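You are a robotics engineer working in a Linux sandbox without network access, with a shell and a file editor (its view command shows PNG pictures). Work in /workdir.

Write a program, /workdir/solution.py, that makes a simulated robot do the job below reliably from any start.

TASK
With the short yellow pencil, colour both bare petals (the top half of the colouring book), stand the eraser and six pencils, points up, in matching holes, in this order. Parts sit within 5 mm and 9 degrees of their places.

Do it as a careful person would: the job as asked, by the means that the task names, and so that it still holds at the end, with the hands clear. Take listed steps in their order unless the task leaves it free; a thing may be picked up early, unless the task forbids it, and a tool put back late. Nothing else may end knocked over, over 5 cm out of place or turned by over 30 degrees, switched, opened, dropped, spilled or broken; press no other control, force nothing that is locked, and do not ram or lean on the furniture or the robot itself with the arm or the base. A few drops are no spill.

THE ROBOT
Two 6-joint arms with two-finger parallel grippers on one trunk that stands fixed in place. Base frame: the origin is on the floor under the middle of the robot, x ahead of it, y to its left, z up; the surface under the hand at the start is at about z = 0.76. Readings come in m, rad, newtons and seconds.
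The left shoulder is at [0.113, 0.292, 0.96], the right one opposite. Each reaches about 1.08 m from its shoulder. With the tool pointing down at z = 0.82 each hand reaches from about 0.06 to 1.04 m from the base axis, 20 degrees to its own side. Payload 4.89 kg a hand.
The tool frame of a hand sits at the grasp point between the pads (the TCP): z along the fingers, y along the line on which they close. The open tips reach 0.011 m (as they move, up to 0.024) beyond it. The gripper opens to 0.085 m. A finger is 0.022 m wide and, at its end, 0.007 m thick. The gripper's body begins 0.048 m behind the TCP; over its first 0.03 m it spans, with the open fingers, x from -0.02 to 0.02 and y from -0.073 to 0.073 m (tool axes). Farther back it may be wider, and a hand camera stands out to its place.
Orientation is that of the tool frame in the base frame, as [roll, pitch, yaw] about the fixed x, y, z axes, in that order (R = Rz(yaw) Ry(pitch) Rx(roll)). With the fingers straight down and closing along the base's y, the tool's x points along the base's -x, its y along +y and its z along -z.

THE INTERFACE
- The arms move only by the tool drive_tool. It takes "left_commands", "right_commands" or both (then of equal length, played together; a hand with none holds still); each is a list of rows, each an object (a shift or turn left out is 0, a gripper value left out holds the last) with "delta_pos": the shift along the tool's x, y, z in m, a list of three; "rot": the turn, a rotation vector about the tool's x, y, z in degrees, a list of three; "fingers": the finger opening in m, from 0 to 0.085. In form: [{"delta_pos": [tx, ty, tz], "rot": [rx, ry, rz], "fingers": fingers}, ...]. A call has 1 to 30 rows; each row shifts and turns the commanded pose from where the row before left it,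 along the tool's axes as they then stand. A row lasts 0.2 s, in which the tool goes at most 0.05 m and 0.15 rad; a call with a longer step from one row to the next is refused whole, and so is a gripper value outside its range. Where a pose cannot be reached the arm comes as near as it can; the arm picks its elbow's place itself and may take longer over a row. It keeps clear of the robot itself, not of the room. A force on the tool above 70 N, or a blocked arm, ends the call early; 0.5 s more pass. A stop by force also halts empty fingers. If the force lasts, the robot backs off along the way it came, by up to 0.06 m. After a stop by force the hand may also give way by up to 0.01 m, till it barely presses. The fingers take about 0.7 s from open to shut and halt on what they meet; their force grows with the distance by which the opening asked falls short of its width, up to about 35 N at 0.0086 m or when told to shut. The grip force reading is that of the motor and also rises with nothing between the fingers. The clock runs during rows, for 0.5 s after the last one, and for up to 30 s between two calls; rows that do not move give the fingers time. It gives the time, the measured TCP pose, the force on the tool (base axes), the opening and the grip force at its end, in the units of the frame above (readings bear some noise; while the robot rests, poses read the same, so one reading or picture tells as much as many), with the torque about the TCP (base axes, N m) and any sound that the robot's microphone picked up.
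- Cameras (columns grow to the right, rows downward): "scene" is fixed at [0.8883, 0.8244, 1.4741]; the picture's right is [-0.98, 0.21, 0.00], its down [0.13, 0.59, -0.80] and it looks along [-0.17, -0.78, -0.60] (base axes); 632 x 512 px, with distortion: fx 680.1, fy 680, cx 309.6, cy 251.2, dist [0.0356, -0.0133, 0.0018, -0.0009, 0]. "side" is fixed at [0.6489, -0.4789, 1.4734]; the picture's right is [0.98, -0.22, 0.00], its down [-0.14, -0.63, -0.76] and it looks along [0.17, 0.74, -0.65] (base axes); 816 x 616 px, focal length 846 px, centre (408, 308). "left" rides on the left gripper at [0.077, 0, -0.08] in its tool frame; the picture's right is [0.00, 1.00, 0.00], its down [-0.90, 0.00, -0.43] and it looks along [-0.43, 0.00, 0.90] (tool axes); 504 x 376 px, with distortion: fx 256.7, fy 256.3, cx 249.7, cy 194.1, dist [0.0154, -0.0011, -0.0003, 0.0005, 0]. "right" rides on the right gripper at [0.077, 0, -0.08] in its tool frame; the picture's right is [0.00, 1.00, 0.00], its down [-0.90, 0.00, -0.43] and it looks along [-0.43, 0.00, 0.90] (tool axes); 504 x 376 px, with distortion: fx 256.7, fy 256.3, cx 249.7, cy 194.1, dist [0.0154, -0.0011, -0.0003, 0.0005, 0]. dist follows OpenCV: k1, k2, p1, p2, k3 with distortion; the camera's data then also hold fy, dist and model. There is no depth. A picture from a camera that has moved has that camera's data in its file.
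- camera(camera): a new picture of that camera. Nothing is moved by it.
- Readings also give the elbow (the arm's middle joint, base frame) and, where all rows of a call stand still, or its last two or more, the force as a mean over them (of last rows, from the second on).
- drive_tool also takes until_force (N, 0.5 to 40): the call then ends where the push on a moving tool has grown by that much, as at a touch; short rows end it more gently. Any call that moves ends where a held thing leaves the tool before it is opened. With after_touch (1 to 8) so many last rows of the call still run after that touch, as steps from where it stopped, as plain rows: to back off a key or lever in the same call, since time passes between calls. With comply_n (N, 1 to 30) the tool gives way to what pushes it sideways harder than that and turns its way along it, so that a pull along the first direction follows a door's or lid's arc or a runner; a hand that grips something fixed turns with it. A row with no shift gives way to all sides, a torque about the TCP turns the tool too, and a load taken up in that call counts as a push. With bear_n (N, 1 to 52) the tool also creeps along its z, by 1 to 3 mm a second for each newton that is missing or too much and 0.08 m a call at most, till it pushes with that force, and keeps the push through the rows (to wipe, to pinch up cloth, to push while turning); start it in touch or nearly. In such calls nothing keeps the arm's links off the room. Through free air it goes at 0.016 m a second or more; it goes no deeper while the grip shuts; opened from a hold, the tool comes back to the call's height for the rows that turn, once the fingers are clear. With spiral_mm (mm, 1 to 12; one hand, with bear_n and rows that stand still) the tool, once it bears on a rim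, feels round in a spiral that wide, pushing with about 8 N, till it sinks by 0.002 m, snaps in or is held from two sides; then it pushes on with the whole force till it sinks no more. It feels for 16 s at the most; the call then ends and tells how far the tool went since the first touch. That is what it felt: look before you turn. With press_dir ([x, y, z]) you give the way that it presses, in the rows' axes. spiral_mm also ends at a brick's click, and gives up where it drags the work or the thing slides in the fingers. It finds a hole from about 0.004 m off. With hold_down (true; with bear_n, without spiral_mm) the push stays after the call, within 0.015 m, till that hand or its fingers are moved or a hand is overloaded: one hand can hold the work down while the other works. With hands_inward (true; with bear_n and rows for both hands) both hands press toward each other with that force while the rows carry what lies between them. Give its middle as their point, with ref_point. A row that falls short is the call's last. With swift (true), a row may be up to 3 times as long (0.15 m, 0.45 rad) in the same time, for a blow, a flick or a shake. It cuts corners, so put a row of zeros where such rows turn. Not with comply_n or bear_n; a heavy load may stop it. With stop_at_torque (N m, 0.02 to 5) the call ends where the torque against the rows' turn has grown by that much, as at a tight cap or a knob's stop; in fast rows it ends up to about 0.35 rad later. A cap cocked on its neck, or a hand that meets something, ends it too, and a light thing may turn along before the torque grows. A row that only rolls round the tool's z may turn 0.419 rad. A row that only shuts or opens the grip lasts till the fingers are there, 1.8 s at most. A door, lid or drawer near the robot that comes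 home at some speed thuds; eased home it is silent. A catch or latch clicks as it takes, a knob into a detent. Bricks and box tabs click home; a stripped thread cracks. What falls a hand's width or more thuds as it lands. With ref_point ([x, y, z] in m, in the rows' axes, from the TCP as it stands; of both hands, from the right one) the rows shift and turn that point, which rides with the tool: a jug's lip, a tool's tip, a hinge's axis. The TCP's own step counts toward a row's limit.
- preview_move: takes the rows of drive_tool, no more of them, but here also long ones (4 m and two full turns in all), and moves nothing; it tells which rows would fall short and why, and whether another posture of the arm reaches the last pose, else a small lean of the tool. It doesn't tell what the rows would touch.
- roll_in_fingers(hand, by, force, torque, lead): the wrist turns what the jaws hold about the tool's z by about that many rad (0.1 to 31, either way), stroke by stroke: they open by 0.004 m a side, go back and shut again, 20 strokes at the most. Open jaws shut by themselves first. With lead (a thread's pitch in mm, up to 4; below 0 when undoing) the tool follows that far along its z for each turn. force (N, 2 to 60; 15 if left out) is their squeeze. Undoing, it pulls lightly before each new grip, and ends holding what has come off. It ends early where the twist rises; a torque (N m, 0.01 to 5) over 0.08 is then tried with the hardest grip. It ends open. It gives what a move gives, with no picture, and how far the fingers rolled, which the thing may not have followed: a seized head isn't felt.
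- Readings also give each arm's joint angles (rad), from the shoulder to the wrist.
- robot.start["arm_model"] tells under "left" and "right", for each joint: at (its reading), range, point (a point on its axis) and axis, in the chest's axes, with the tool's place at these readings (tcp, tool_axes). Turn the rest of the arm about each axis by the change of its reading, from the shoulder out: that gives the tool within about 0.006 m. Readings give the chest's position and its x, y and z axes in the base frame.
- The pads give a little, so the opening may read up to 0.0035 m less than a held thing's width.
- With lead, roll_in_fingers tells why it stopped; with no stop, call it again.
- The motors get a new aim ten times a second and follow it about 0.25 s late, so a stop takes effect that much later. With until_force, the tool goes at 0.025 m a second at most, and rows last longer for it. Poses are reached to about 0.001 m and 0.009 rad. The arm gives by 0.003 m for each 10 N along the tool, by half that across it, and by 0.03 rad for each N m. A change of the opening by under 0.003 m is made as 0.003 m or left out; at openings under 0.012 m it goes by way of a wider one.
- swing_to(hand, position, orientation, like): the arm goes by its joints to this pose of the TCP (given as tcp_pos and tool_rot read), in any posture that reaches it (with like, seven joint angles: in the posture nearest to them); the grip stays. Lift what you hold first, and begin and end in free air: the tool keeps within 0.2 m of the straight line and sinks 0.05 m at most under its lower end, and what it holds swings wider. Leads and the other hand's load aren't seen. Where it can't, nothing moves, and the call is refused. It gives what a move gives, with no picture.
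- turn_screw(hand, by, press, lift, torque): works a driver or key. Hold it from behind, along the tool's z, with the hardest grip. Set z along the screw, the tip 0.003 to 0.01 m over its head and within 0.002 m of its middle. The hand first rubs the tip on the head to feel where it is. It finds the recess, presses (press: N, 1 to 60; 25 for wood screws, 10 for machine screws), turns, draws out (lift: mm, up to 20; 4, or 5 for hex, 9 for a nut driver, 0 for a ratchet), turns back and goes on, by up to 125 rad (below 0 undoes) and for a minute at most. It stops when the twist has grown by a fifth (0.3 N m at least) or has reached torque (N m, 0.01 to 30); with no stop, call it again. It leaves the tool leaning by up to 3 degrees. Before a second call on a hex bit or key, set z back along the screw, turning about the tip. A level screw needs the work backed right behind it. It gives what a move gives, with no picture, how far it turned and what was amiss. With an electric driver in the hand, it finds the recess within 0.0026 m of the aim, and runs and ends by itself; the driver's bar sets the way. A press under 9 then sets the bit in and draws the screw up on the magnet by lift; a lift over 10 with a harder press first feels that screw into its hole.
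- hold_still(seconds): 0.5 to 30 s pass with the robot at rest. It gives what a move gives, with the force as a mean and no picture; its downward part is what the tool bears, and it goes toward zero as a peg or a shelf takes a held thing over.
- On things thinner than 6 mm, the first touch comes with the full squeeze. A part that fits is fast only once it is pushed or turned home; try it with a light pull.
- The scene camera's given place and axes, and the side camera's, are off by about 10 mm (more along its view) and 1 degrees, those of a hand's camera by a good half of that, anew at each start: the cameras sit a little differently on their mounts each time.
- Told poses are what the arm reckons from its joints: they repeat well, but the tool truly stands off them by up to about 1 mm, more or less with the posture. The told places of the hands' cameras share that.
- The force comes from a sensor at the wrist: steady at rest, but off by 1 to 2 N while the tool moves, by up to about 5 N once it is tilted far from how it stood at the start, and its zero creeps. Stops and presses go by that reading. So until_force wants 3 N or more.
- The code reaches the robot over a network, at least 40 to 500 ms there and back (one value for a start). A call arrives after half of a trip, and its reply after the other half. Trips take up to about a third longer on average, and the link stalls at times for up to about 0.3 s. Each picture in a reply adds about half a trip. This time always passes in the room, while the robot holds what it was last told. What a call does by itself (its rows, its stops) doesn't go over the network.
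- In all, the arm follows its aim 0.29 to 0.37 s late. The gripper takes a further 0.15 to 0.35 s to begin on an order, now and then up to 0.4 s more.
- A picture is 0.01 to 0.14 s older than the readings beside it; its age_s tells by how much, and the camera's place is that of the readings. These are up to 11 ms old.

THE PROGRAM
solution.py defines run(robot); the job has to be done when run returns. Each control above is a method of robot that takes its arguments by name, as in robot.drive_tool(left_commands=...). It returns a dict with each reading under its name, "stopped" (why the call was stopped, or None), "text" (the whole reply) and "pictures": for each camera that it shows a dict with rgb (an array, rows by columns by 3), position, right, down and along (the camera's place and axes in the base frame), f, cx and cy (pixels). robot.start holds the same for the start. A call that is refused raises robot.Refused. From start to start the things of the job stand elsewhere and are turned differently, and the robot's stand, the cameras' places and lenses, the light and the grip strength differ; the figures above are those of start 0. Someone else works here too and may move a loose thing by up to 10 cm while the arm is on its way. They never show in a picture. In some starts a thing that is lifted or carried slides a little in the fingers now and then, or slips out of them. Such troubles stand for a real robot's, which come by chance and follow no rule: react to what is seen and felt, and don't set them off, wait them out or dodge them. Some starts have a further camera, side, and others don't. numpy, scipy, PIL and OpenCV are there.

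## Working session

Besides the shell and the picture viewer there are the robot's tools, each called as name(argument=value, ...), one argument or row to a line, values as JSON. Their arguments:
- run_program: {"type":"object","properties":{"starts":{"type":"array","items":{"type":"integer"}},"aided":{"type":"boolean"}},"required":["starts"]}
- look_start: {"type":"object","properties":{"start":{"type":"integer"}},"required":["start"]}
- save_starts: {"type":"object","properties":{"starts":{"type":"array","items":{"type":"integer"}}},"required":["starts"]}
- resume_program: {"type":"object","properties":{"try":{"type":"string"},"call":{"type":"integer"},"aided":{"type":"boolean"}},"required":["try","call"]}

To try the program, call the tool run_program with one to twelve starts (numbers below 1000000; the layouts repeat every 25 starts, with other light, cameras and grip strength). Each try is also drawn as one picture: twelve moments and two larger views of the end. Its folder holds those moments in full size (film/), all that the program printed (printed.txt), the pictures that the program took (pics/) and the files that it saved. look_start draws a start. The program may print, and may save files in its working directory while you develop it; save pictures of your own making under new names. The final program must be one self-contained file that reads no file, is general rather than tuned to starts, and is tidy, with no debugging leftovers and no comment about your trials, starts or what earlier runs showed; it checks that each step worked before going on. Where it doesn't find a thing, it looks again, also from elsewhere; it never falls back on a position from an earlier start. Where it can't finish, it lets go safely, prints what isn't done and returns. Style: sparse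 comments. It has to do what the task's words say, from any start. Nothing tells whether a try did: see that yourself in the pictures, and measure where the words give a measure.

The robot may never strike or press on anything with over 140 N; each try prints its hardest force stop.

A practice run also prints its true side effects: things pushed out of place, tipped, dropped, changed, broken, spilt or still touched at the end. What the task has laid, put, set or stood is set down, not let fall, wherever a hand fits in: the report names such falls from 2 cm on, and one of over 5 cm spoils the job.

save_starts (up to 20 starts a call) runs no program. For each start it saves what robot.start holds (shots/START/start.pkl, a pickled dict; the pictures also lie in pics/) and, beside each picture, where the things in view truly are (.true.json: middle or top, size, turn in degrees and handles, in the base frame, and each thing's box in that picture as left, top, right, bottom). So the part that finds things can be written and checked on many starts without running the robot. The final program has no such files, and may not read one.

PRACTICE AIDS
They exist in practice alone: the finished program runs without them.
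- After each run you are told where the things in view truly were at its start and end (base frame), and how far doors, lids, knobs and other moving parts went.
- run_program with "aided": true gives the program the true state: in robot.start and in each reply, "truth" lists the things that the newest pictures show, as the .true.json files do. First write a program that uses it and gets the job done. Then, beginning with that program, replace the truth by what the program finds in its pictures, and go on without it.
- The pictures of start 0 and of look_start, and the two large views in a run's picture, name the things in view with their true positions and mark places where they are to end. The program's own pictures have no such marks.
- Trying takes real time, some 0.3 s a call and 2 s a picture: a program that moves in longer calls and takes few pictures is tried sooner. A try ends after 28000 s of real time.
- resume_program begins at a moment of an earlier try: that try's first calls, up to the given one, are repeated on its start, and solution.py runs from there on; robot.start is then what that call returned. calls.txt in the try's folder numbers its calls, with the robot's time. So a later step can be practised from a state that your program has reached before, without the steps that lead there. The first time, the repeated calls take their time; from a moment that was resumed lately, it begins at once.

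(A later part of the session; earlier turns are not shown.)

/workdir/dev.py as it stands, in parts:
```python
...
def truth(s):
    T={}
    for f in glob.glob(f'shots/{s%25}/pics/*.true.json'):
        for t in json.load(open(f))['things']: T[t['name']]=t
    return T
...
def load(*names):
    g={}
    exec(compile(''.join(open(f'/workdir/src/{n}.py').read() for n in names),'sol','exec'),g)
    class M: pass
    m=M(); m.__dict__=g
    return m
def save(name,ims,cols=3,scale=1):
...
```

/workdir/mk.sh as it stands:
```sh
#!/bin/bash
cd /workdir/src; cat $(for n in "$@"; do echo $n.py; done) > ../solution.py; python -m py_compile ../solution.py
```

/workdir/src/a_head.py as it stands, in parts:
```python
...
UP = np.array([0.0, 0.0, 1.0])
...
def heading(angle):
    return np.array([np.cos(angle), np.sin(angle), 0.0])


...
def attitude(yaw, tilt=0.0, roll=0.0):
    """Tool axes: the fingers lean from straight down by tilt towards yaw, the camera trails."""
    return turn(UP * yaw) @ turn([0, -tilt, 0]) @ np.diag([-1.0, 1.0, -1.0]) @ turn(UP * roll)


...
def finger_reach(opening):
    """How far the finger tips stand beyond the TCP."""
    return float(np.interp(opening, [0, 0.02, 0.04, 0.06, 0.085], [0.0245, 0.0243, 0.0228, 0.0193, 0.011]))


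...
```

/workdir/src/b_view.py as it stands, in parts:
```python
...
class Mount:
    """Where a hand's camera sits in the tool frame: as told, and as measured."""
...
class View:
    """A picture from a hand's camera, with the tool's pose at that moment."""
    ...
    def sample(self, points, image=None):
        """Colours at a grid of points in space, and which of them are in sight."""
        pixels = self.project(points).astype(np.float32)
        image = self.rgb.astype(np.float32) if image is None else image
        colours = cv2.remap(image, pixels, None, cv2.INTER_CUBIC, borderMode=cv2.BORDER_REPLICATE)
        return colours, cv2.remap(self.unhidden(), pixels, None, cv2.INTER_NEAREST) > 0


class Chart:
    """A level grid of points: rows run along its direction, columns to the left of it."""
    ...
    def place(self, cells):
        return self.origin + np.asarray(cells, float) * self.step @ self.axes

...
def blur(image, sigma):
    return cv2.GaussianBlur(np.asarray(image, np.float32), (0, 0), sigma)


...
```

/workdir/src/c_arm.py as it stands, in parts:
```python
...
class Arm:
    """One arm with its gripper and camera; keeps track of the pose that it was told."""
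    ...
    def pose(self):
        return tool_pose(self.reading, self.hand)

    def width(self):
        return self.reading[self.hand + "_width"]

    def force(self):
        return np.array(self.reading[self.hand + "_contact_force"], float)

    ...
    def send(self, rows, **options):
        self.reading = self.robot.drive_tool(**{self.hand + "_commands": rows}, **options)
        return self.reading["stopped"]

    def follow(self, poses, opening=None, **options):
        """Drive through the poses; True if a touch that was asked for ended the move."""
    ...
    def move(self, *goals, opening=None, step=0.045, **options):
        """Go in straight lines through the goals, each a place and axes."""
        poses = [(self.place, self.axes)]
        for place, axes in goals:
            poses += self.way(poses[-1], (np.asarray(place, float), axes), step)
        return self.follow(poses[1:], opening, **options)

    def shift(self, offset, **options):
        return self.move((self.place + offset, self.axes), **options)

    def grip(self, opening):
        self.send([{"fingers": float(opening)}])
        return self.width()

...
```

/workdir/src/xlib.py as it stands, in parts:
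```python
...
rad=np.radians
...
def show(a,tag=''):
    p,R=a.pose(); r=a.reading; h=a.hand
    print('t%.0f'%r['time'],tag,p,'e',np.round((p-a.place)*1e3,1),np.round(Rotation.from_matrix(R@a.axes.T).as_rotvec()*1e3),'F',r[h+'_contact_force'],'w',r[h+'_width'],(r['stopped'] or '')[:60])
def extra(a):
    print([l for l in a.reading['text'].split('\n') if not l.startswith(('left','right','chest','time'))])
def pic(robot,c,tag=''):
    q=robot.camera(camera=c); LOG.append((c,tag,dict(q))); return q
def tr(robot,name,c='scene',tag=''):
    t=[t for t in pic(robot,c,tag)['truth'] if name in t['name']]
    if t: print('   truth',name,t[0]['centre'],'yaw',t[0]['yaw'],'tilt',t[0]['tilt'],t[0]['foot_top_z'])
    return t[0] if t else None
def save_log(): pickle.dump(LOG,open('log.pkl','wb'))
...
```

```bash
cd /workdir; python -c "
from dev import *
L=pickle.load(open('runs/010_start0/log.pkl','rb'))
ims=[q['pictures'][c]['rgb'] for c,t,q in L if c=='right']
print([t for c,t,q in L if c=='right'])
save('a',ims[1:7],3,1.3)
for c,t,q in L:
    print(c,t,[(x['name'][:12],x['centre'],x['yaw']) for x in q['truth'] if 'book' in x['name'] or 'daisy' in x['name'] or 'yellow' in x['name']])
"
```

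```text
['', 'held', 'before', 'touch', 'after', 'after', '']Traceback (most recent call last):
  File "<string>", line 8, in <module>
    print(c,t,[(x['name'][:12],x['centre'],x['yaw']) for x in q['truth'] if 'book' in x['name'] or 'daisy' in x['name'] or 'yellow' in x['name']])
                                           ~^^^^^^^
KeyError: 'yaw'
```

View /workdir/v/a.png

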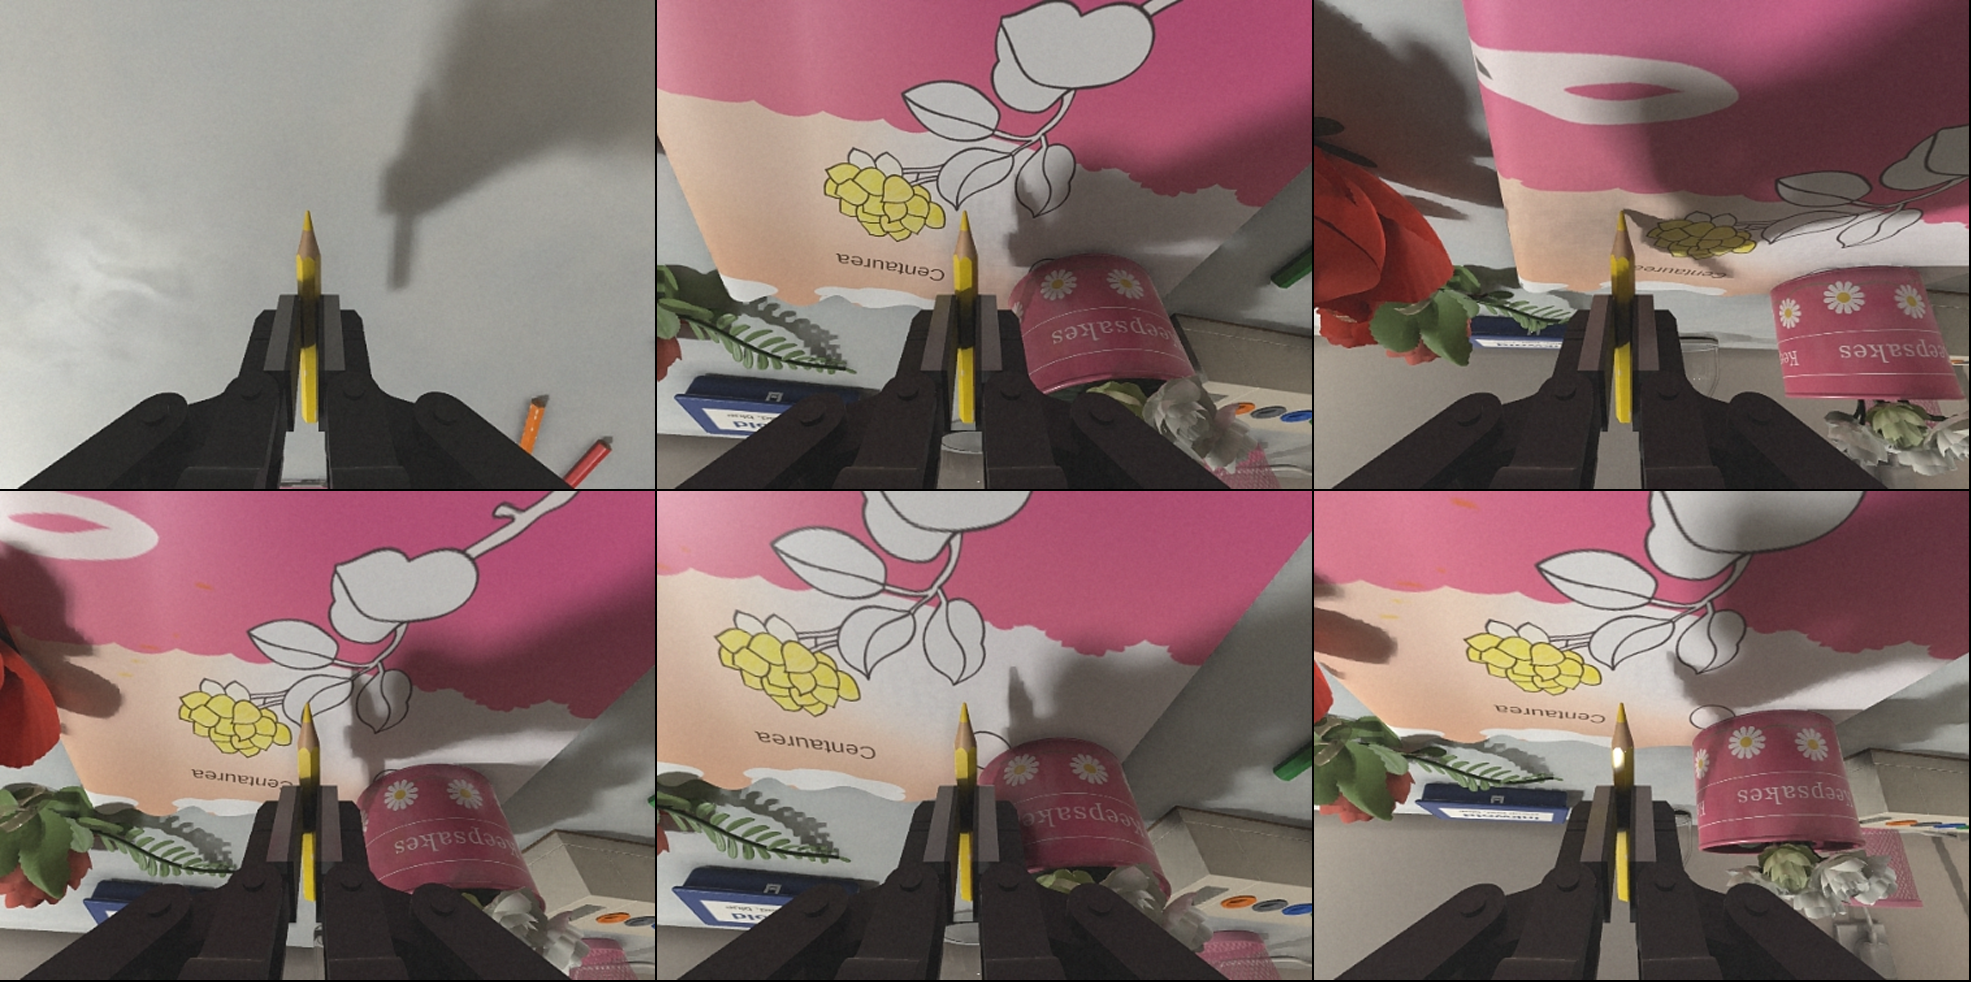

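View /workdir/runs/010_start0/film.png

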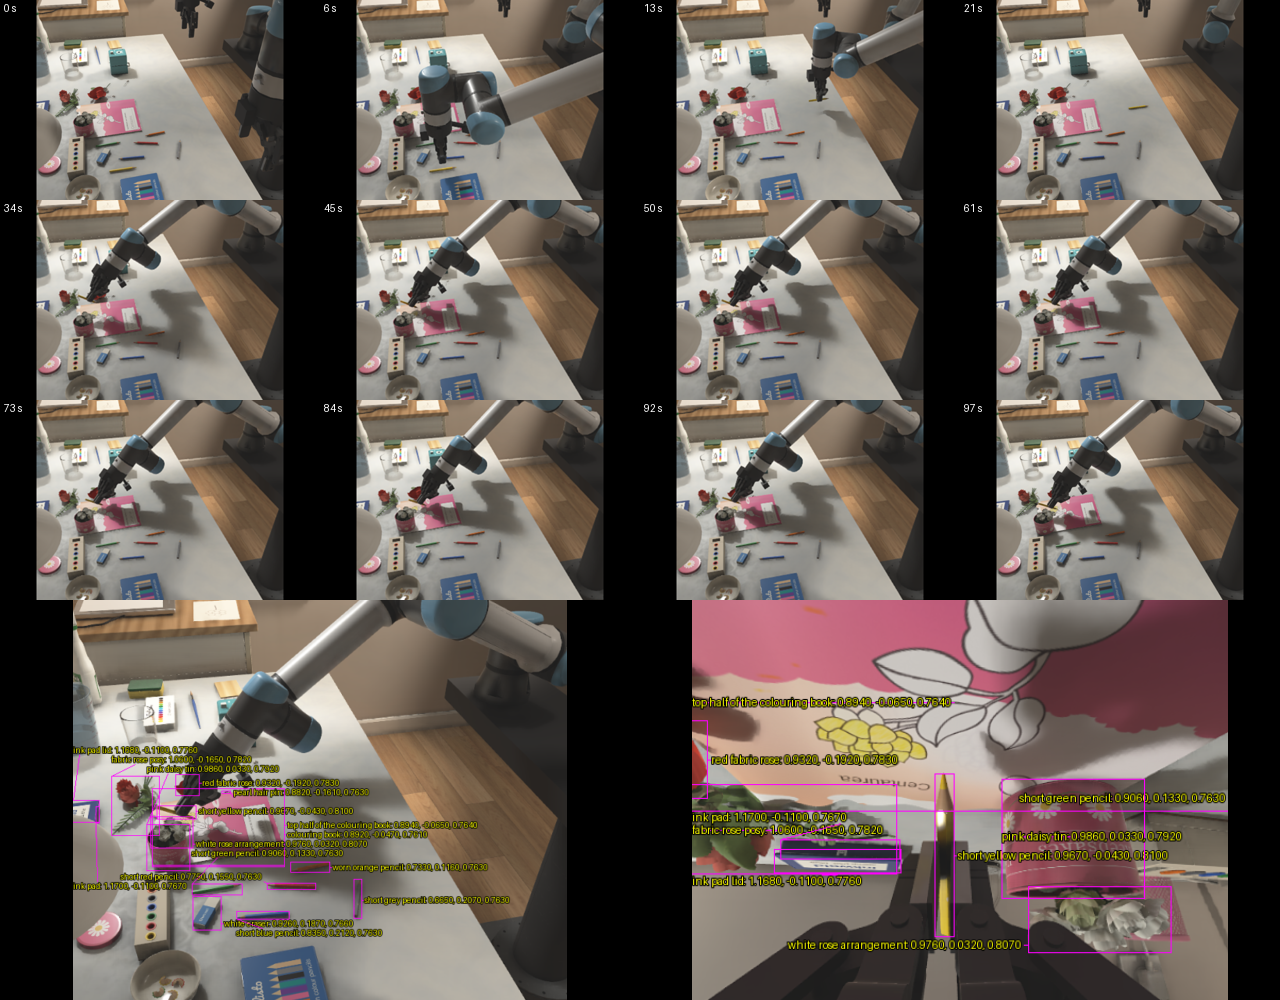

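```bash
cd /workdir; python -c "
from dev import *
L=pickle.load(open('runs/010_start0/log.pkl','rb'))
for c,t,q in L:
    print(c,t,[(x['name'][:12],x['centre'],x.get('yaw'),x['size']) for x in q['truth'] if 'book' in x['name'] or 'daisy' in x['name'] or 'yellow' in x['name']])
print([x for x in L[-2][2]['truth'] if 'book' in x['name']])
print([x for x in truth(6).values() if 'book' in x['name']])
m=load('a_head','b_view')
st=pickle.load(open('shots/0/start.pkl','rb'))
mo=m.Mount(st,'right'); mo.error=np.array(eval(open('cal0.txt').read())['right']); mo.measured=True
ch=m.Chart([0.93,-0.07,0.7647],(0.1,0.12),0.0002)
ims=[m.View(q['pictures'][c],mo,0.008).sample(ch.points)[0][::-1,::-1] for c,t,q in L if c=='right' and t in ('before','after')]
save('a',ims,3)
"
```

```text
Traceback (most recent call last):
  File "<string>", line 5, in <module>
    print(c,t,[(x['name'][:12],x['centre'],x.get('yaw'),x['size']) for x in q['truth'] if 'book' in x['name'] or 'daisy' in x['name'] or 'yellow' in x['name']])
                                                        ~^^^^^^^^
KeyError: 'size'
```

View /workdir/v/a.png

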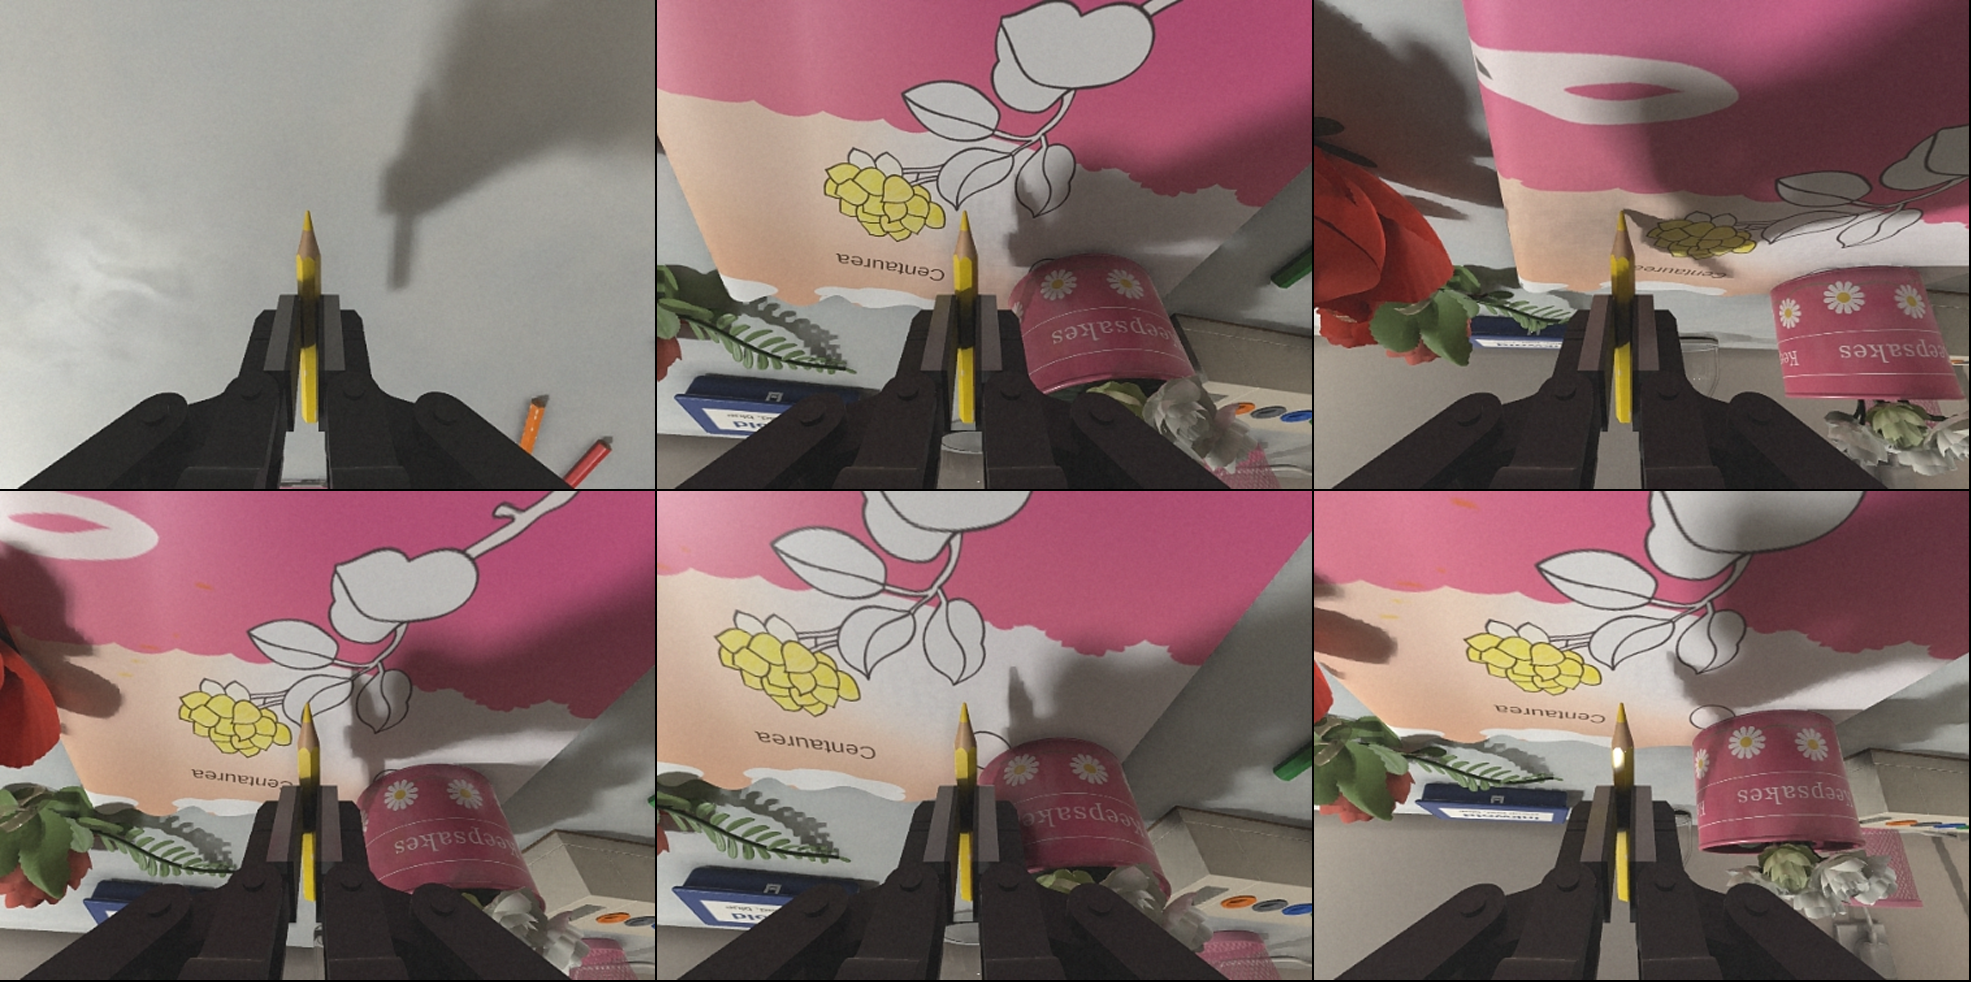

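```bash
cd /workdir; python -c "
from dev import *
L=pickle.load(open('runs/010_start0/log.pkl','rb'))
for c,t,q in L:
    print(c,t,[(x['name'][:12],x['centre'],x.get('yaw')) for x in q['truth'] if 'book' in x['name'] or 'daisy' in x['name'] or 'yellow' in x['name']])
print([x for x in L[-2][2]['truth'] if 'book' in x['name']])
print([x for x in truth(6).values() if 'book' in x['name']])
m=load('a_head','b_view')
st=pickle.load(open('shots/0/start.pkl','rb'))
mo=m.Mount(st,'right'); mo.error=np.array(eval(open('cal0.txt').read())['right']); mo.measured=True
ch=m.Chart([0.93,-0.07,0.7647],(0.1,0.12),0.0002)
ims=[m.View(q['pictures'][c],mo,0.008).sample(ch.points)[0][::-1,::-1] for c,t,q in L if c=='right' and t in ('before','after')]
save('a',ims,3)
"
```

```text
scene  [('short yellow', [0.868, 0.254, 0.763], 178.0), ('top half of ', [0.896, -0.031, 0.764], None)]
scene  [('short yellow', [0.6, -0.02, 0.763], -180.0), ('top half of ', [0.896, -0.031, 0.764], None)]
right  [('short yellow', [0.6, -0.02, 0.763], -180.0), ('top half of ', [0.896, -0.031, 0.764], None), ('colouring bo', [0.894, -0.014, 0.761], -90.0), ('pink daisy t', [0.987, 0.049, 0.792], -90.0)]
right held [('short yellow', [0.6, -0.021, 0.813], 180.0), ('top half of ', [0.896, -0.031, 0.764], None), ('colouring bo', [0.894, -0.014, 0.761], -90.0), ('pink daisy t', [0.987, 0.049, 0.792], -90.0)]
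right before [('short yellow', [0.969, -0.011, 0.8], -165.0), ('top half of ', [0.896, -0.031, 0.764], None), ('pink daisy t', [0.987, 0.049, 0.792], -90.0), ('colouring bo', [0.894, -0.014, 0.761], -90.0)]
right touch [('short yellow', [0.964, -0.074, 0.796], -165.0), ('top half of ', [0.896, -0.031, 0.764], None), ('colouring bo', [0.894, -0.014, 0.761], -90.0), ('pink daisy t', [0.987, 0.049, 0.792], -90.0)]
right after [('short yellow', [0.956, -0.046, 0.796], -165.0), ('top half of ', [0.894, -0.065, 0.764], None), ('colouring bo', [0.892, -0.047, 0.761], -88.0), ('pink daisy t', [0.982, 0.019, 0.792], -88.0)]
right after [('short yellow', [0.971, -0.01, 0.796], -165.0), ('top half of ', [0.894, -0.065, 0.764], None), ('pink daisy t', [0.986, 0.033, 0.792], -90.0), ('colouring bo', [0.892, -0.047, 0.761], -88.0)]
right  [('short yellow', [0.967, -0.043, 0.81], -165.0), ('top half of ', [0.894, -0.065, 0.764], None), ('colouring bo', [0.892, -0.047, 0.761], -88.0), ('pink daisy t', [0.986, 0.033, 0.792], -90.0)]
side  [('short yellow', [0.967, -0.043, 0.81], -165.0), ('top half of ', [0.894, -0.065, 0.764], None), ('colouring bo', [0.892, -0.047, 0.761], -88.0), ('pink daisy t', [0.986, 0.033, 0.792], -90.0)]
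[{'name': 'top half of the colouring book', 'centre': [0.894, -0.065, 0.764], 'handles': [[0.822, 0.048, 0.764]], 'moves': 'turns', 'axis': [1.0, 0.04, 0.0], 'pivot': [0.905, -0.148, 0.764], 'now': -0.0, 'shut_open': [0.0, 178.0]}, {'name': 'colouring book', 'centre': [0.892, -0.047, 0.761], 'size': [0.203, 0.237, 0.002], 'yaw': -88.0, 'tilt': 0, 'foot_top_z': [0.76, 0.762]}]
[{'name': 'top half of the colouring book', 'centre': [0.796, -0.231, 0.764], 'handles': [[0.728, -0.116, 0.764]], 'moves': 'turns', 'axis': [1.0, 0.0, 0.0], 'pivot': [0.804, -0.315, 0.764], 'now': -0.0, 'shut_open': [0.0, 178.0], 'box': [-14, 202, 104, 304]}, {'name': 'colouring book', 'centre': [0.794, -0.214, 0.761], 'size': [0.203, 0.237, 0.002], 'yaw': -90.0, 'tilt': 0, 'foot_top_z': [0.76, 0.762], 'box': [-14, 201, 105, 259]}]
```

View /workdir/v/a.png

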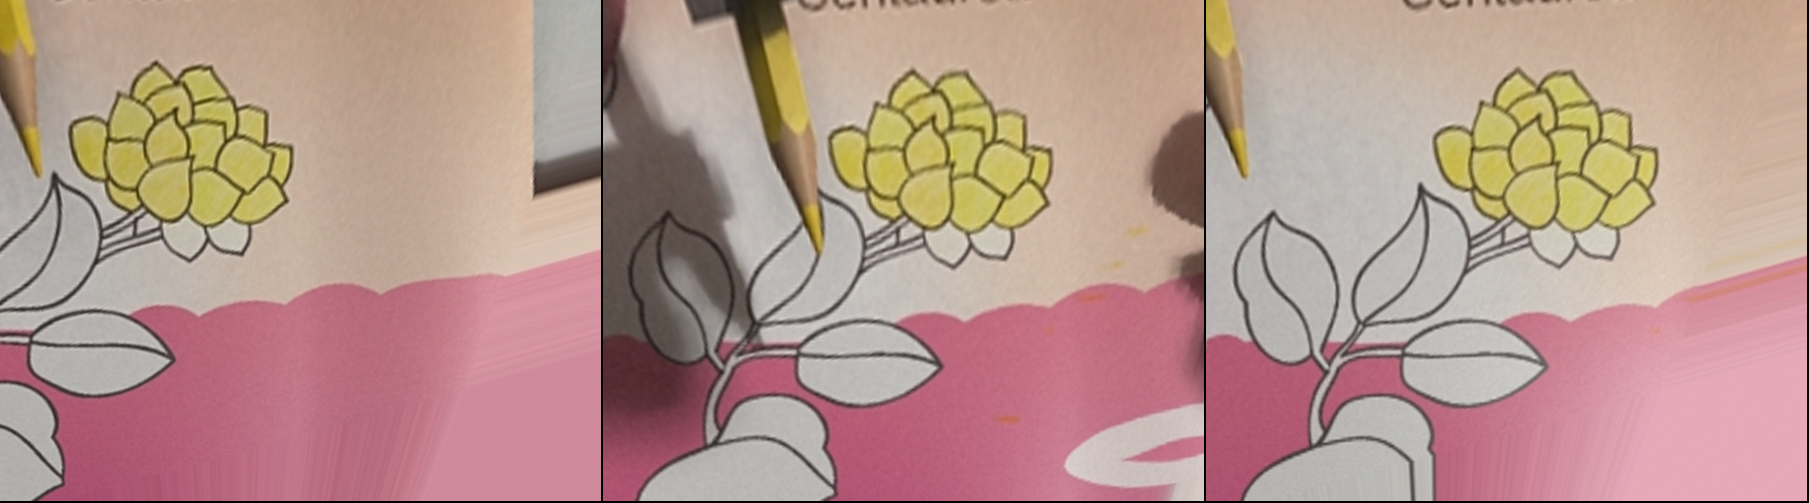

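```bash
cd /workdir; cat > src/d_petal.py <<'EOF'


# ---------------------------------------------------------------- the drawing

def disc(radius):
    size = 2 * int(round(radius)) + 1
    return cv2.getStructuringElement(cv2.MORPH_ELLIPSE, (size, size))


def depth_inside(mask):
    return cv2.distanceTransform(np.pad(mask.astype(np.uint8), 1), cv2.DIST_L2, 5)[1:-1, 1:-1]


def yellowness(colours):
    """How much blue is missing, whatever the brightness."""
    level = np.log(np.maximum(colours, 0) + 6)
    return np.minimum(level[..., 0], level[..., 1] + 0.05) - level[..., 2]


def outlined_fields(colours, seen, step):
    """Label the fields between the printed lines."""
    grey = blur(colours[..., :2].mean(-1), 0.0002 / step)
    ink = 1 - grey / np.maximum(cv2.morphologyEx(grey, cv2.MORPH_CLOSE, disc(0.0017 / step)), 1)
    strong = np.percentile(ink[seen], 97)
    cores = cv2.erode(((ink < 0.3 * strong) & seen).astype(np.uint8), disc(0.0004 / step))
    labels, _ = ndimage.label(cores)
    distance, nearest = ndimage.distance_transform_edt(labels == 0, return_indices=True)
    return labels[tuple(nearest)] * (distance < 0.002 / step), labels


def bare_petals(colours, seen, step):
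    """Masks of the uncoloured fields that belong to the yellow flower head."""
    fields, cores = outlined_fields(colours, seen, step)
    index = np.arange(1, fields.max() + 1)
    tint = np.array(ndimage.median(yellowness(colours), cores, index))
    area = np.bincount(fields.ravel())[1:] * step ** 2
    petal_sized = (area > 12e-6) & (area < 200e-6)
    if petal_sized.sum() < 6:
        return []
    yellow = np.median(np.sort(tint[petal_sized])[-6:])
    paper = np.percentile(yellowness(colours)[seen], 15)
    coloured = petal_sized & (tint > paper + 0.55 * (yellow - paper))
    head = np.isin(fields, index[coloured])
    found = []
    for label in index[petal_sized & ~coloured]:
        field = fields == label
        border = cv2.dilate(field.astype(np.uint8), disc(0.0008 / step)).astype(bool) & ~field
        if depth_inside(field).max() * step > 0.002 and head[border].mean() > 0.15 and seen[border].all():
            found.append(field)
    return found
EOF
cat > t3.py <<'EOF'
from dev import *
L=pickle.load(open('runs/010_start0/log.pkl','rb'))
m=load('a_head','b_view','d_petal')
st=pickle.load(open('shots/0/start.pkl','rb'))
mo=m.Mount(st,'right'); mo.error=np.array(eval(open('cal0.txt').read())['right']); mo.measured=True
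ims=[]
for c,t,q in L:
  if c=='right' and t in ('before','after'):
    ch=m.Chart([0.945,-0.05 if t=='before' else -0.083,0.7647],(0.06,0.07),0.0002)
    for b in (0,1.3):
        p=dict(q['pictures'][c]); 
        if b: p['rgb']=m.blur(p['rgb'],b)+np.random.randn(376,504,3)*3
        col,seen=m.View(p,mo,0.008).sample(ch.points)
        P=m.bare_petals(col,seen,ch.step); im=np.clip(col,0,255).astype(np.uint8).copy()
        for f in P: cv2.drawContours(im,cv2.findContours(f.astype(np.uint8),0,1)[0],-1,(255,0,0),1)
        print([(ch.place(np.argwhere(f).mean(0)),f.sum()*.04) for f in P])
        ims.append(im[::-1,::-1])
save('a',ims,3,1.6)
EOF
python t3.py
```

```text
[(array([ 0.9328, -0.0468,  0.7647]), np.float64(60.04)), (array([ 0.933 , -0.0558,  0.7647]), np.float64(47.04)), (array([ 0.9352, -0.0391,  0.7647]), np.float64(24.04))]
[(array([ 0.9329, -0.0468,  0.7647]), np.float64(60.68)), (array([ 0.933 , -0.0558,  0.7647]), np.float64(47.64)), (array([ 0.9352, -0.0391,  0.7647]), np.float64(23.32))]
[(array([ 0.9315, -0.0787,  0.7647]), np.float64(59.36)), (array([ 0.932 , -0.0877,  0.7647]), np.float64(46.92)), (array([ 0.9336, -0.071 ,  0.7647]), np.float64(23.84))]
[(array([ 0.9315, -0.0787,  0.7647]), np.float64(59.84)), (array([ 0.932 , -0.0878,  0.7647]), np.float64(47.32)), (array([ 0.9338, -0.0708,  0.7647]), np.float64(23.28))]
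[(array([ 0.9316, -0.0792,  0.7647]), np.float64(60.2)), (array([ 0.9321, -0.0883,  0.7647]), np.float64(47.6)), (array([ 0.9336, -0.0715,  0.7647]), np.float64(24.52))]
[(array([ 0.9316, -0.0792,  0.7647]), np.float64(60.88)), (array([ 0.9321, -0.0883,  0.7647]), np.float64(47.480000000000004)), (array([ 0.9335, -0.0716,  0.7647]), np.float64(21.28))]
```

View /workdir/v/a.png

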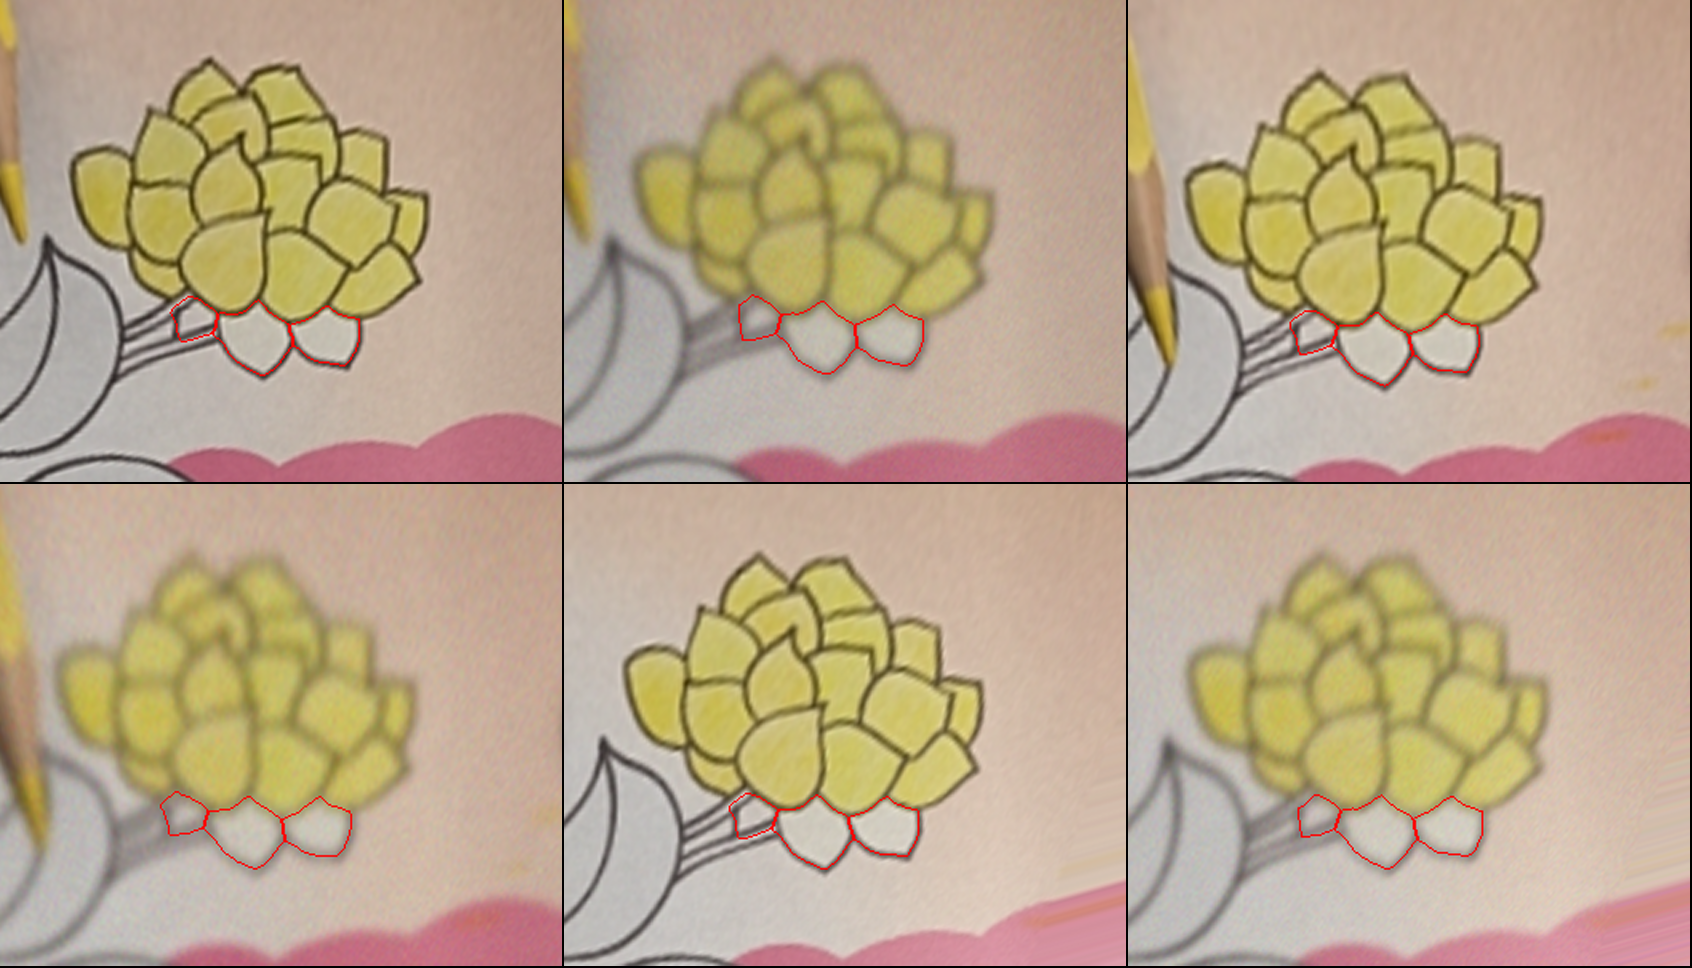

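```bash
cd /workdir; python - <<'EOF'
s=open('src/d_petal.py').read()
s=s.replace('''        if depth_inside(field).max() * step > 0.002 and head[border].mean() > 0.15 and seen[border].all():
            found.append(field)
    return found
''','''        room = depth_inside(cores == label).max() * step
        if room > 0.0012 and head[border].mean() > 0.15 and seen[border].all():
            found.append((room, field))
    return [field for _, field in sorted(found, key=lambda entry: -entry[0])[:2]]


def contour_path(field, chart, margin, gap, stride=0.0013):
    """Rings inside a field, from its middle out to the margin."""
    depth = blur(depth_inside(field), 1.0) * chart.step
    path = [chart.place(np.unravel_index(depth.argmax(), depth.shape))]
    for level in np.arange(margin, depth.max() - 0.0003, gap)[::-1]:
        rings = cv2.findContours((depth >= level).astype(np.uint8), cv2.RETR_EXTERNAL, cv2.CHAIN_APPROX_NONE)[0]
        ring = chart.place(max(rings, key=len)[:, 0, ::-1])
        ring = np.roll(ring, -np.linalg.norm(ring - path[-1], axis=1).argmin(), 0)
        count = max(int(np.ceil(1.1 * len(ring) * chart.step / stride)), 4)
        path += list(ring[np.arange(count + 1) * len(ring) // count % len(ring)])
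    return np.array(path)
''')
open('src/d_petal.py','w').write(s)
EOF
cat > src/e8.py <<'EOF'
def run(robot):
    L,R=Arm(robot,'left'),Arm(robot,'right')
    try: body(robot,L,R)
    finally: save_log()
def body(robot,L,R):
    R.mount.error=np.array([-0.005459278930872059, 0.004596410199566709, 0.0054945726642134955, -0.005140079332548853, 0.002038456637372184, -0.0028108728415071095]); R.mount.measured=True
    n='yellow pencil'
    t=tr(robot,n); c=np.array(t['centre']); c[2]=0.7851; A=attitude(rad(t['yaw']+180))
    R.move(([0.45,-0.5,1.0],attitude(0)))
    L.move((c+UP*0.05,A),opening=0.02); L.move((c,A),step=0.02); L.grip(0); L.shift(UP*0.04)
    S=np.array([0.6,-0.02,0.7851]); A=attitude(0)
    L.move((S+UP*0.04,A)); L.move((S,A),step=0.02); L.grip(0.02); L.shift(UP*0.1); L.move(([0.6,0.4,0.9],A))
    t=tr(robot,n); c=np.array(t['centre']); y=rad(t['yaw']); A=attitude(y+np.pi)
    g=c+heading(y)*0.004; g[2]=0.7851
    tip=A.T@(c+heading(y)*0.044-g)+[0,0,-0.0005]; print('tip',tip)
    R.move((g+UP*0.1,A),opening=0.02); R.move((g,A),step=0.02); R.grip(0); R.shift(UP*0.05)
    P=np.array([0.9325,-0.0515,0.7647])
    A=attitude(rad(5),rad(42)); V=attitude(rad(5),rad(20))
    def at(p,A=A): return (np.asarray(p)-A@tip,A)
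    R.move(at(P+UP*0.05))
    H=attitude(rad(-35),rad(22)); h=np.array([0.85,0.055,0.7647])-H@[0.011,0,finger_reach(0.06)]
    L.move((h+UP*0.05,H),opening=0.06); L.move((h+UP*0.008,H)); show(L)
    L.move((h-UP*0.005,H),step=0.003,until_force=5); show(L,'touch')
    L.send([{}]*5,bear_n=15,hold_down=True,press_dir=(H.T@-UP).tolist()); show(L,'hold'); extra(L)
    chart=Chart(P+[0.012,0,0],(0.06,0.07),0.0002); charts=[]
    def view(tag):
        R.move(at(P+UP*0.022),at(P+UP*0.022,V)); R.send([{}]); q=pic(robot,'right',tag)
        print(tag,[(x['centre'],x.get('yaw')) for x in q['truth'] if 'book' in x['name'] or 'daisy' in x['name']],'left F',R.reading['left_contact_force'])
        v=View(q['pictures']['right'],R.mount,0.008); col,seen=v.sample(chart.points); charts.append(col); pickle.dump(charts,open('charts.pkl','wb'))
        return col,seen
    petals=bare_petals(*view('before'),chart.step)
    for k,(i,mode,margin) in enumerate(((0,'b3',0.0025),(1,'p1',0.002),(0,'b3',0.001),(1,'p1',0.001),(0,'b5',0.001),(1,'p2',0.001))):
        path=contour_path(petals[i],chart,margin,0.0008)
        R.move(at(path[0]+UP*0.007)); R.send([{}]*3); f0=R.force()
        R.move(at(path[0]-UP*0.005),step=0.002,until_force=3); show(R,'touch'); z=(R.place+A@tip)[2]; print('z',z,len(path),'f0',f0)
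        if mode[0]=='p':
            path[:,2]=z-float(mode[1])*0.0005
            for j in range(0,len(path),15):
                R.follow([at(p) for p in path[j:j+15]]); print('   ',R.force()-f0,R.width(),R.pose()[0][2])
        else:
            d=np.diff(path,axis=0)@A
            for j in range(0,len(d),15):
                R.send([{}]*(2 if j==0 else 0)+[{'delta_pos':x.tolist()} for x in d[j:j+15]],bear_n=max(1,float(mode[1])+f0[2]),press_dir=(A.T@-UP).tolist()); print('   ',R.force()-f0,R.width(),R.pose()[0][2],R.reading['stopped'])
            R.place=R.place+path[-1]-path[0]; show(R); R.place[2]=R.pose()[0][2]
        R.shift(UP*0.008); show(R); view('after')
    pic(robot,'side'); pic(robot,'left')
EOF
./mk.sh a_head b_view c_arm d_petal xlib e8
```

```text
(no output)
```

run_program(
  starts=[0],
  aided=true,
)

```text
start 0: the program crashed; ended at 127 s after 68 calls; force stops 0; side effects: book page is still touched; picture: runs/011_start0/film.png
truly, at the start (base frame, m): short yellow pencil middle [0.868, 0.254, 0.763], turned 178.0 degrees; top half of the colouring book middle [0.896, -0.031, 0.764], turned to -0.0 degrees (shut 0.0, open 178.0); white eraser middle [0.926, 0.187, 0.766], turned -119.0 degrees; short red pencil middle [0.775, 0.155, 0.763], turned -15.0 degrees; short green pencil middle [0.906, 0.133, 0.763], turned -179.0 degrees; short blue pencil middle [0.835, 0.212, 0.763], turned -6.0 degrees; short grey pencil middle [0.665, 0.207, 0.763], turned -112.0 degrees; worn orange pencil middle [0.733, 0.116, 0.763], turned 4.0 degrees; rubber stamp middle [0.81, 0.59, 0.798], turned -82.0 degrees; pencil tin lid middle [0.823, 0.39, 0.778], turned to -0.0 degrees (shut 0.0, open 112.0); blue pencil tin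 middle [0.825, 0.39, 0.768], turned -90.0 degrees; pearl hair pin middle [0.793, -0.252, 0.763], turned -20.0 degrees; sharpener switch middle [0.842, -0.372, 0.87], slid to 0.0 (shut 0.0, open 0.016); electric pencil sharpener middle [0.815, -0.38, 0.812], turned -90.0 degrees; shavings drawer middle [0.797, -0.38, 0.784], slid to 0.0 (shut 0.0, open 0.042); pearl hair pin middle [0.882, -0.161, 0.763], turned -90.0 degrees
truly, at the end (base frame, m): short yellow pencil middle [1.024, -0.044, 0.767], turned 160.0 degrees; top half of the colouring book middle [0.896, -0.032, 0.764], turned to -0.0 degrees (shut 0.0, open 178.0); white eraser middle [0.926, 0.187, 0.766], turned -119.0 degrees; short red pencil middle [0.775, 0.155, 0.763], turned -15.0 degrees; short green pencil middle [0.906, 0.133, 0.763], turned -179.0 degrees; short blue pencil middle [0.835, 0.212, 0.763], turned -6.0 degrees; short grey pencil middle [0.665, 0.207, 0.763], turned -112.0 degrees; worn orange pencil middle [0.733, 0.116, 0.763], turned 4.0 degrees; colouring book middle [0.895, -0.014, 0.761], turned -90.0 degrees; white rose arrangement middle [0.978, 0.048, 0.807], turned -90.0 degrees; pink daisy tin middle [0.987, 0.048, 0.792], turned -90.0 degrees; red fabric rose middle [0.932, -0.189, 0.783], turned -90.0 degrees; pearl hair pin middle [0.882, -0.161, 0.763], turned -90.0 degrees; fabric rose posy middle [1.058, -0.159, 0.782], turned -89.0 degrees; pencil stand middle [1.012, 0.183, 0.779], turned -90.0 degrees; ink pad lid middle [1.168, -0.11, 0.776], turned to -0.0 degrees (shut 0.0, open 112.0)
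truly, parts that move: top half of the colouring book turns from 0 (shut) to 178 (open) degrees: -0 at the start, -0 to -0 on the way, -0 at the end; pencil tin lid turns from 0 (shut) to 112 (open) degrees: -0 at the start, -0 to -0 on the way, -0 at the end; sharpener switch slides from 0 (shut) to 16 (open) mm: 0 at the start, 0 to 0 on the way, 0 at the end; shavings drawer slides from 0 (shut) to 42 (open) mm: 0 at the start, 0 to 0 on the way, 0 at the end; ink pad lid turns from 0 (shut) to 112 (open) degrees: -0 at the start, -0 to -0 on the way, -0 at the end
 hand): the force on the tool changed
z 0.7648828475153339 39 f0 [-1.2 -1.4  1.8]
    [-0.8 -0.7  3.3] 0.008 0.8076 None
    [ 0.1 -0.3  1.8] 0.008 0.8075 None
    [1.7 1.  2.5] 0.008 0.8078 None
t89  [ 0.9465 -0.0445  0.8078] e [0.6 0.3 0.1] [3. 0. 5.] F [0.5, -0.4, 4.3] w 0.008 
t90  [ 0.9468 -0.0452  0.8148] e [ 0.9 -0.4 -1. ] [-0.  0.  3.] F [-0.9, -1.0, 1.3] w 0.008 
after [([0.896, -0.031, 0.764], None), ([0.895, -0.014, 0.761], -90.0), ([0.987, 0.048, 0.792], -90.0)] left F [-0.2, 0.4, 14.5]
t98 touch [ 0.949  -0.0559  0.8075] e [ 0.5 -1.1  0. ] [ 4. -3.  3.] F [-0.2, -1.0, 2.1] w 0.008 stopped in row 5 (right hand): the force on the tool changed
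z 0.7646828475153339 34 f0 [ 0.1 -1.3  1.8]
    [-0.3 -0.7  1.8] 0.008 0.8074
    [-0.9 -1.1  2.2] 0.008 0.8076
    [-0.8  1.6  1.7] 0.008 0.8078
t108  [ 0.947  -0.0553  0.8152] e [ 0.7 -0.5  0.2] [ 4. -3.  4.] F [0.1, -0.9, 1.5] w 0.008 
after [([0.896, -0.032, 0.764], None), ([0.895, -0.014, 0.761], -90.0), ([0.987, 0.048, 0.792], -90.0)] left F [0.2, 0.9, 14.7]
t116 touch [ 0.9491 -0.0467  0.8079] e [ 0.8 -0.9  0. ] [ 4. -3.  4.] F [-0.9, -0.7, 2.1] w 0.008 stopped in row 6 (right hand): the force on the tool changed
z 0.7650828475153338 39 f0 [-0.4 -1.2  1.1]
    [-1.3  0.3  3.7] 0.008 0.8075 None
    [-1.3 -0.9  3. ] 0.008 0.8071 None
    [-0.6  0.4  0.3] 0.0 0.8047 stopped in row 1 (right hand): the held thing left the tool; the commanded pose is now the measured one
t125  [ 0.9525 -0.0467  0.8047] e [ 6.6 -1.9 -3.2] [ 4. -4.  4.] F [-1.0, -0.8, 1.4] w 0.0 stopped in row 1 (right hand): the held thing left the tool;
Traceback (most recent call last):
  File "solution.py", line 452, in run
    try: body(robot,L,R)
         ~~~~^^^^^^^^^^^
  File "solution.py", line 494, in body
    R.shift(UP*0.008); show(R); view('after')
    ~~~~~~~^^^^^^^^^^
  File "solution.py", line 357, in shift
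    return self.move((self.place + offset, self.axes), **options)
           ~~~~~~~~~^^^^^^^^^^^^^^^^^^^^^^^^^^^^^^^^^^^^^^^^^^^^^
  File "solution.py", line 354, in move
    return self.follow(poses[1:], opening, **options)
           ~~~~~~~~~~~^^^^^^^^^^^^^^^^^^^^^^^^^^^^^^^
  File "solution.py", line 346, in follow
    raise Trouble(stopped or "the arm fell short")
<run_path>.Trouble: the arm fell short
```

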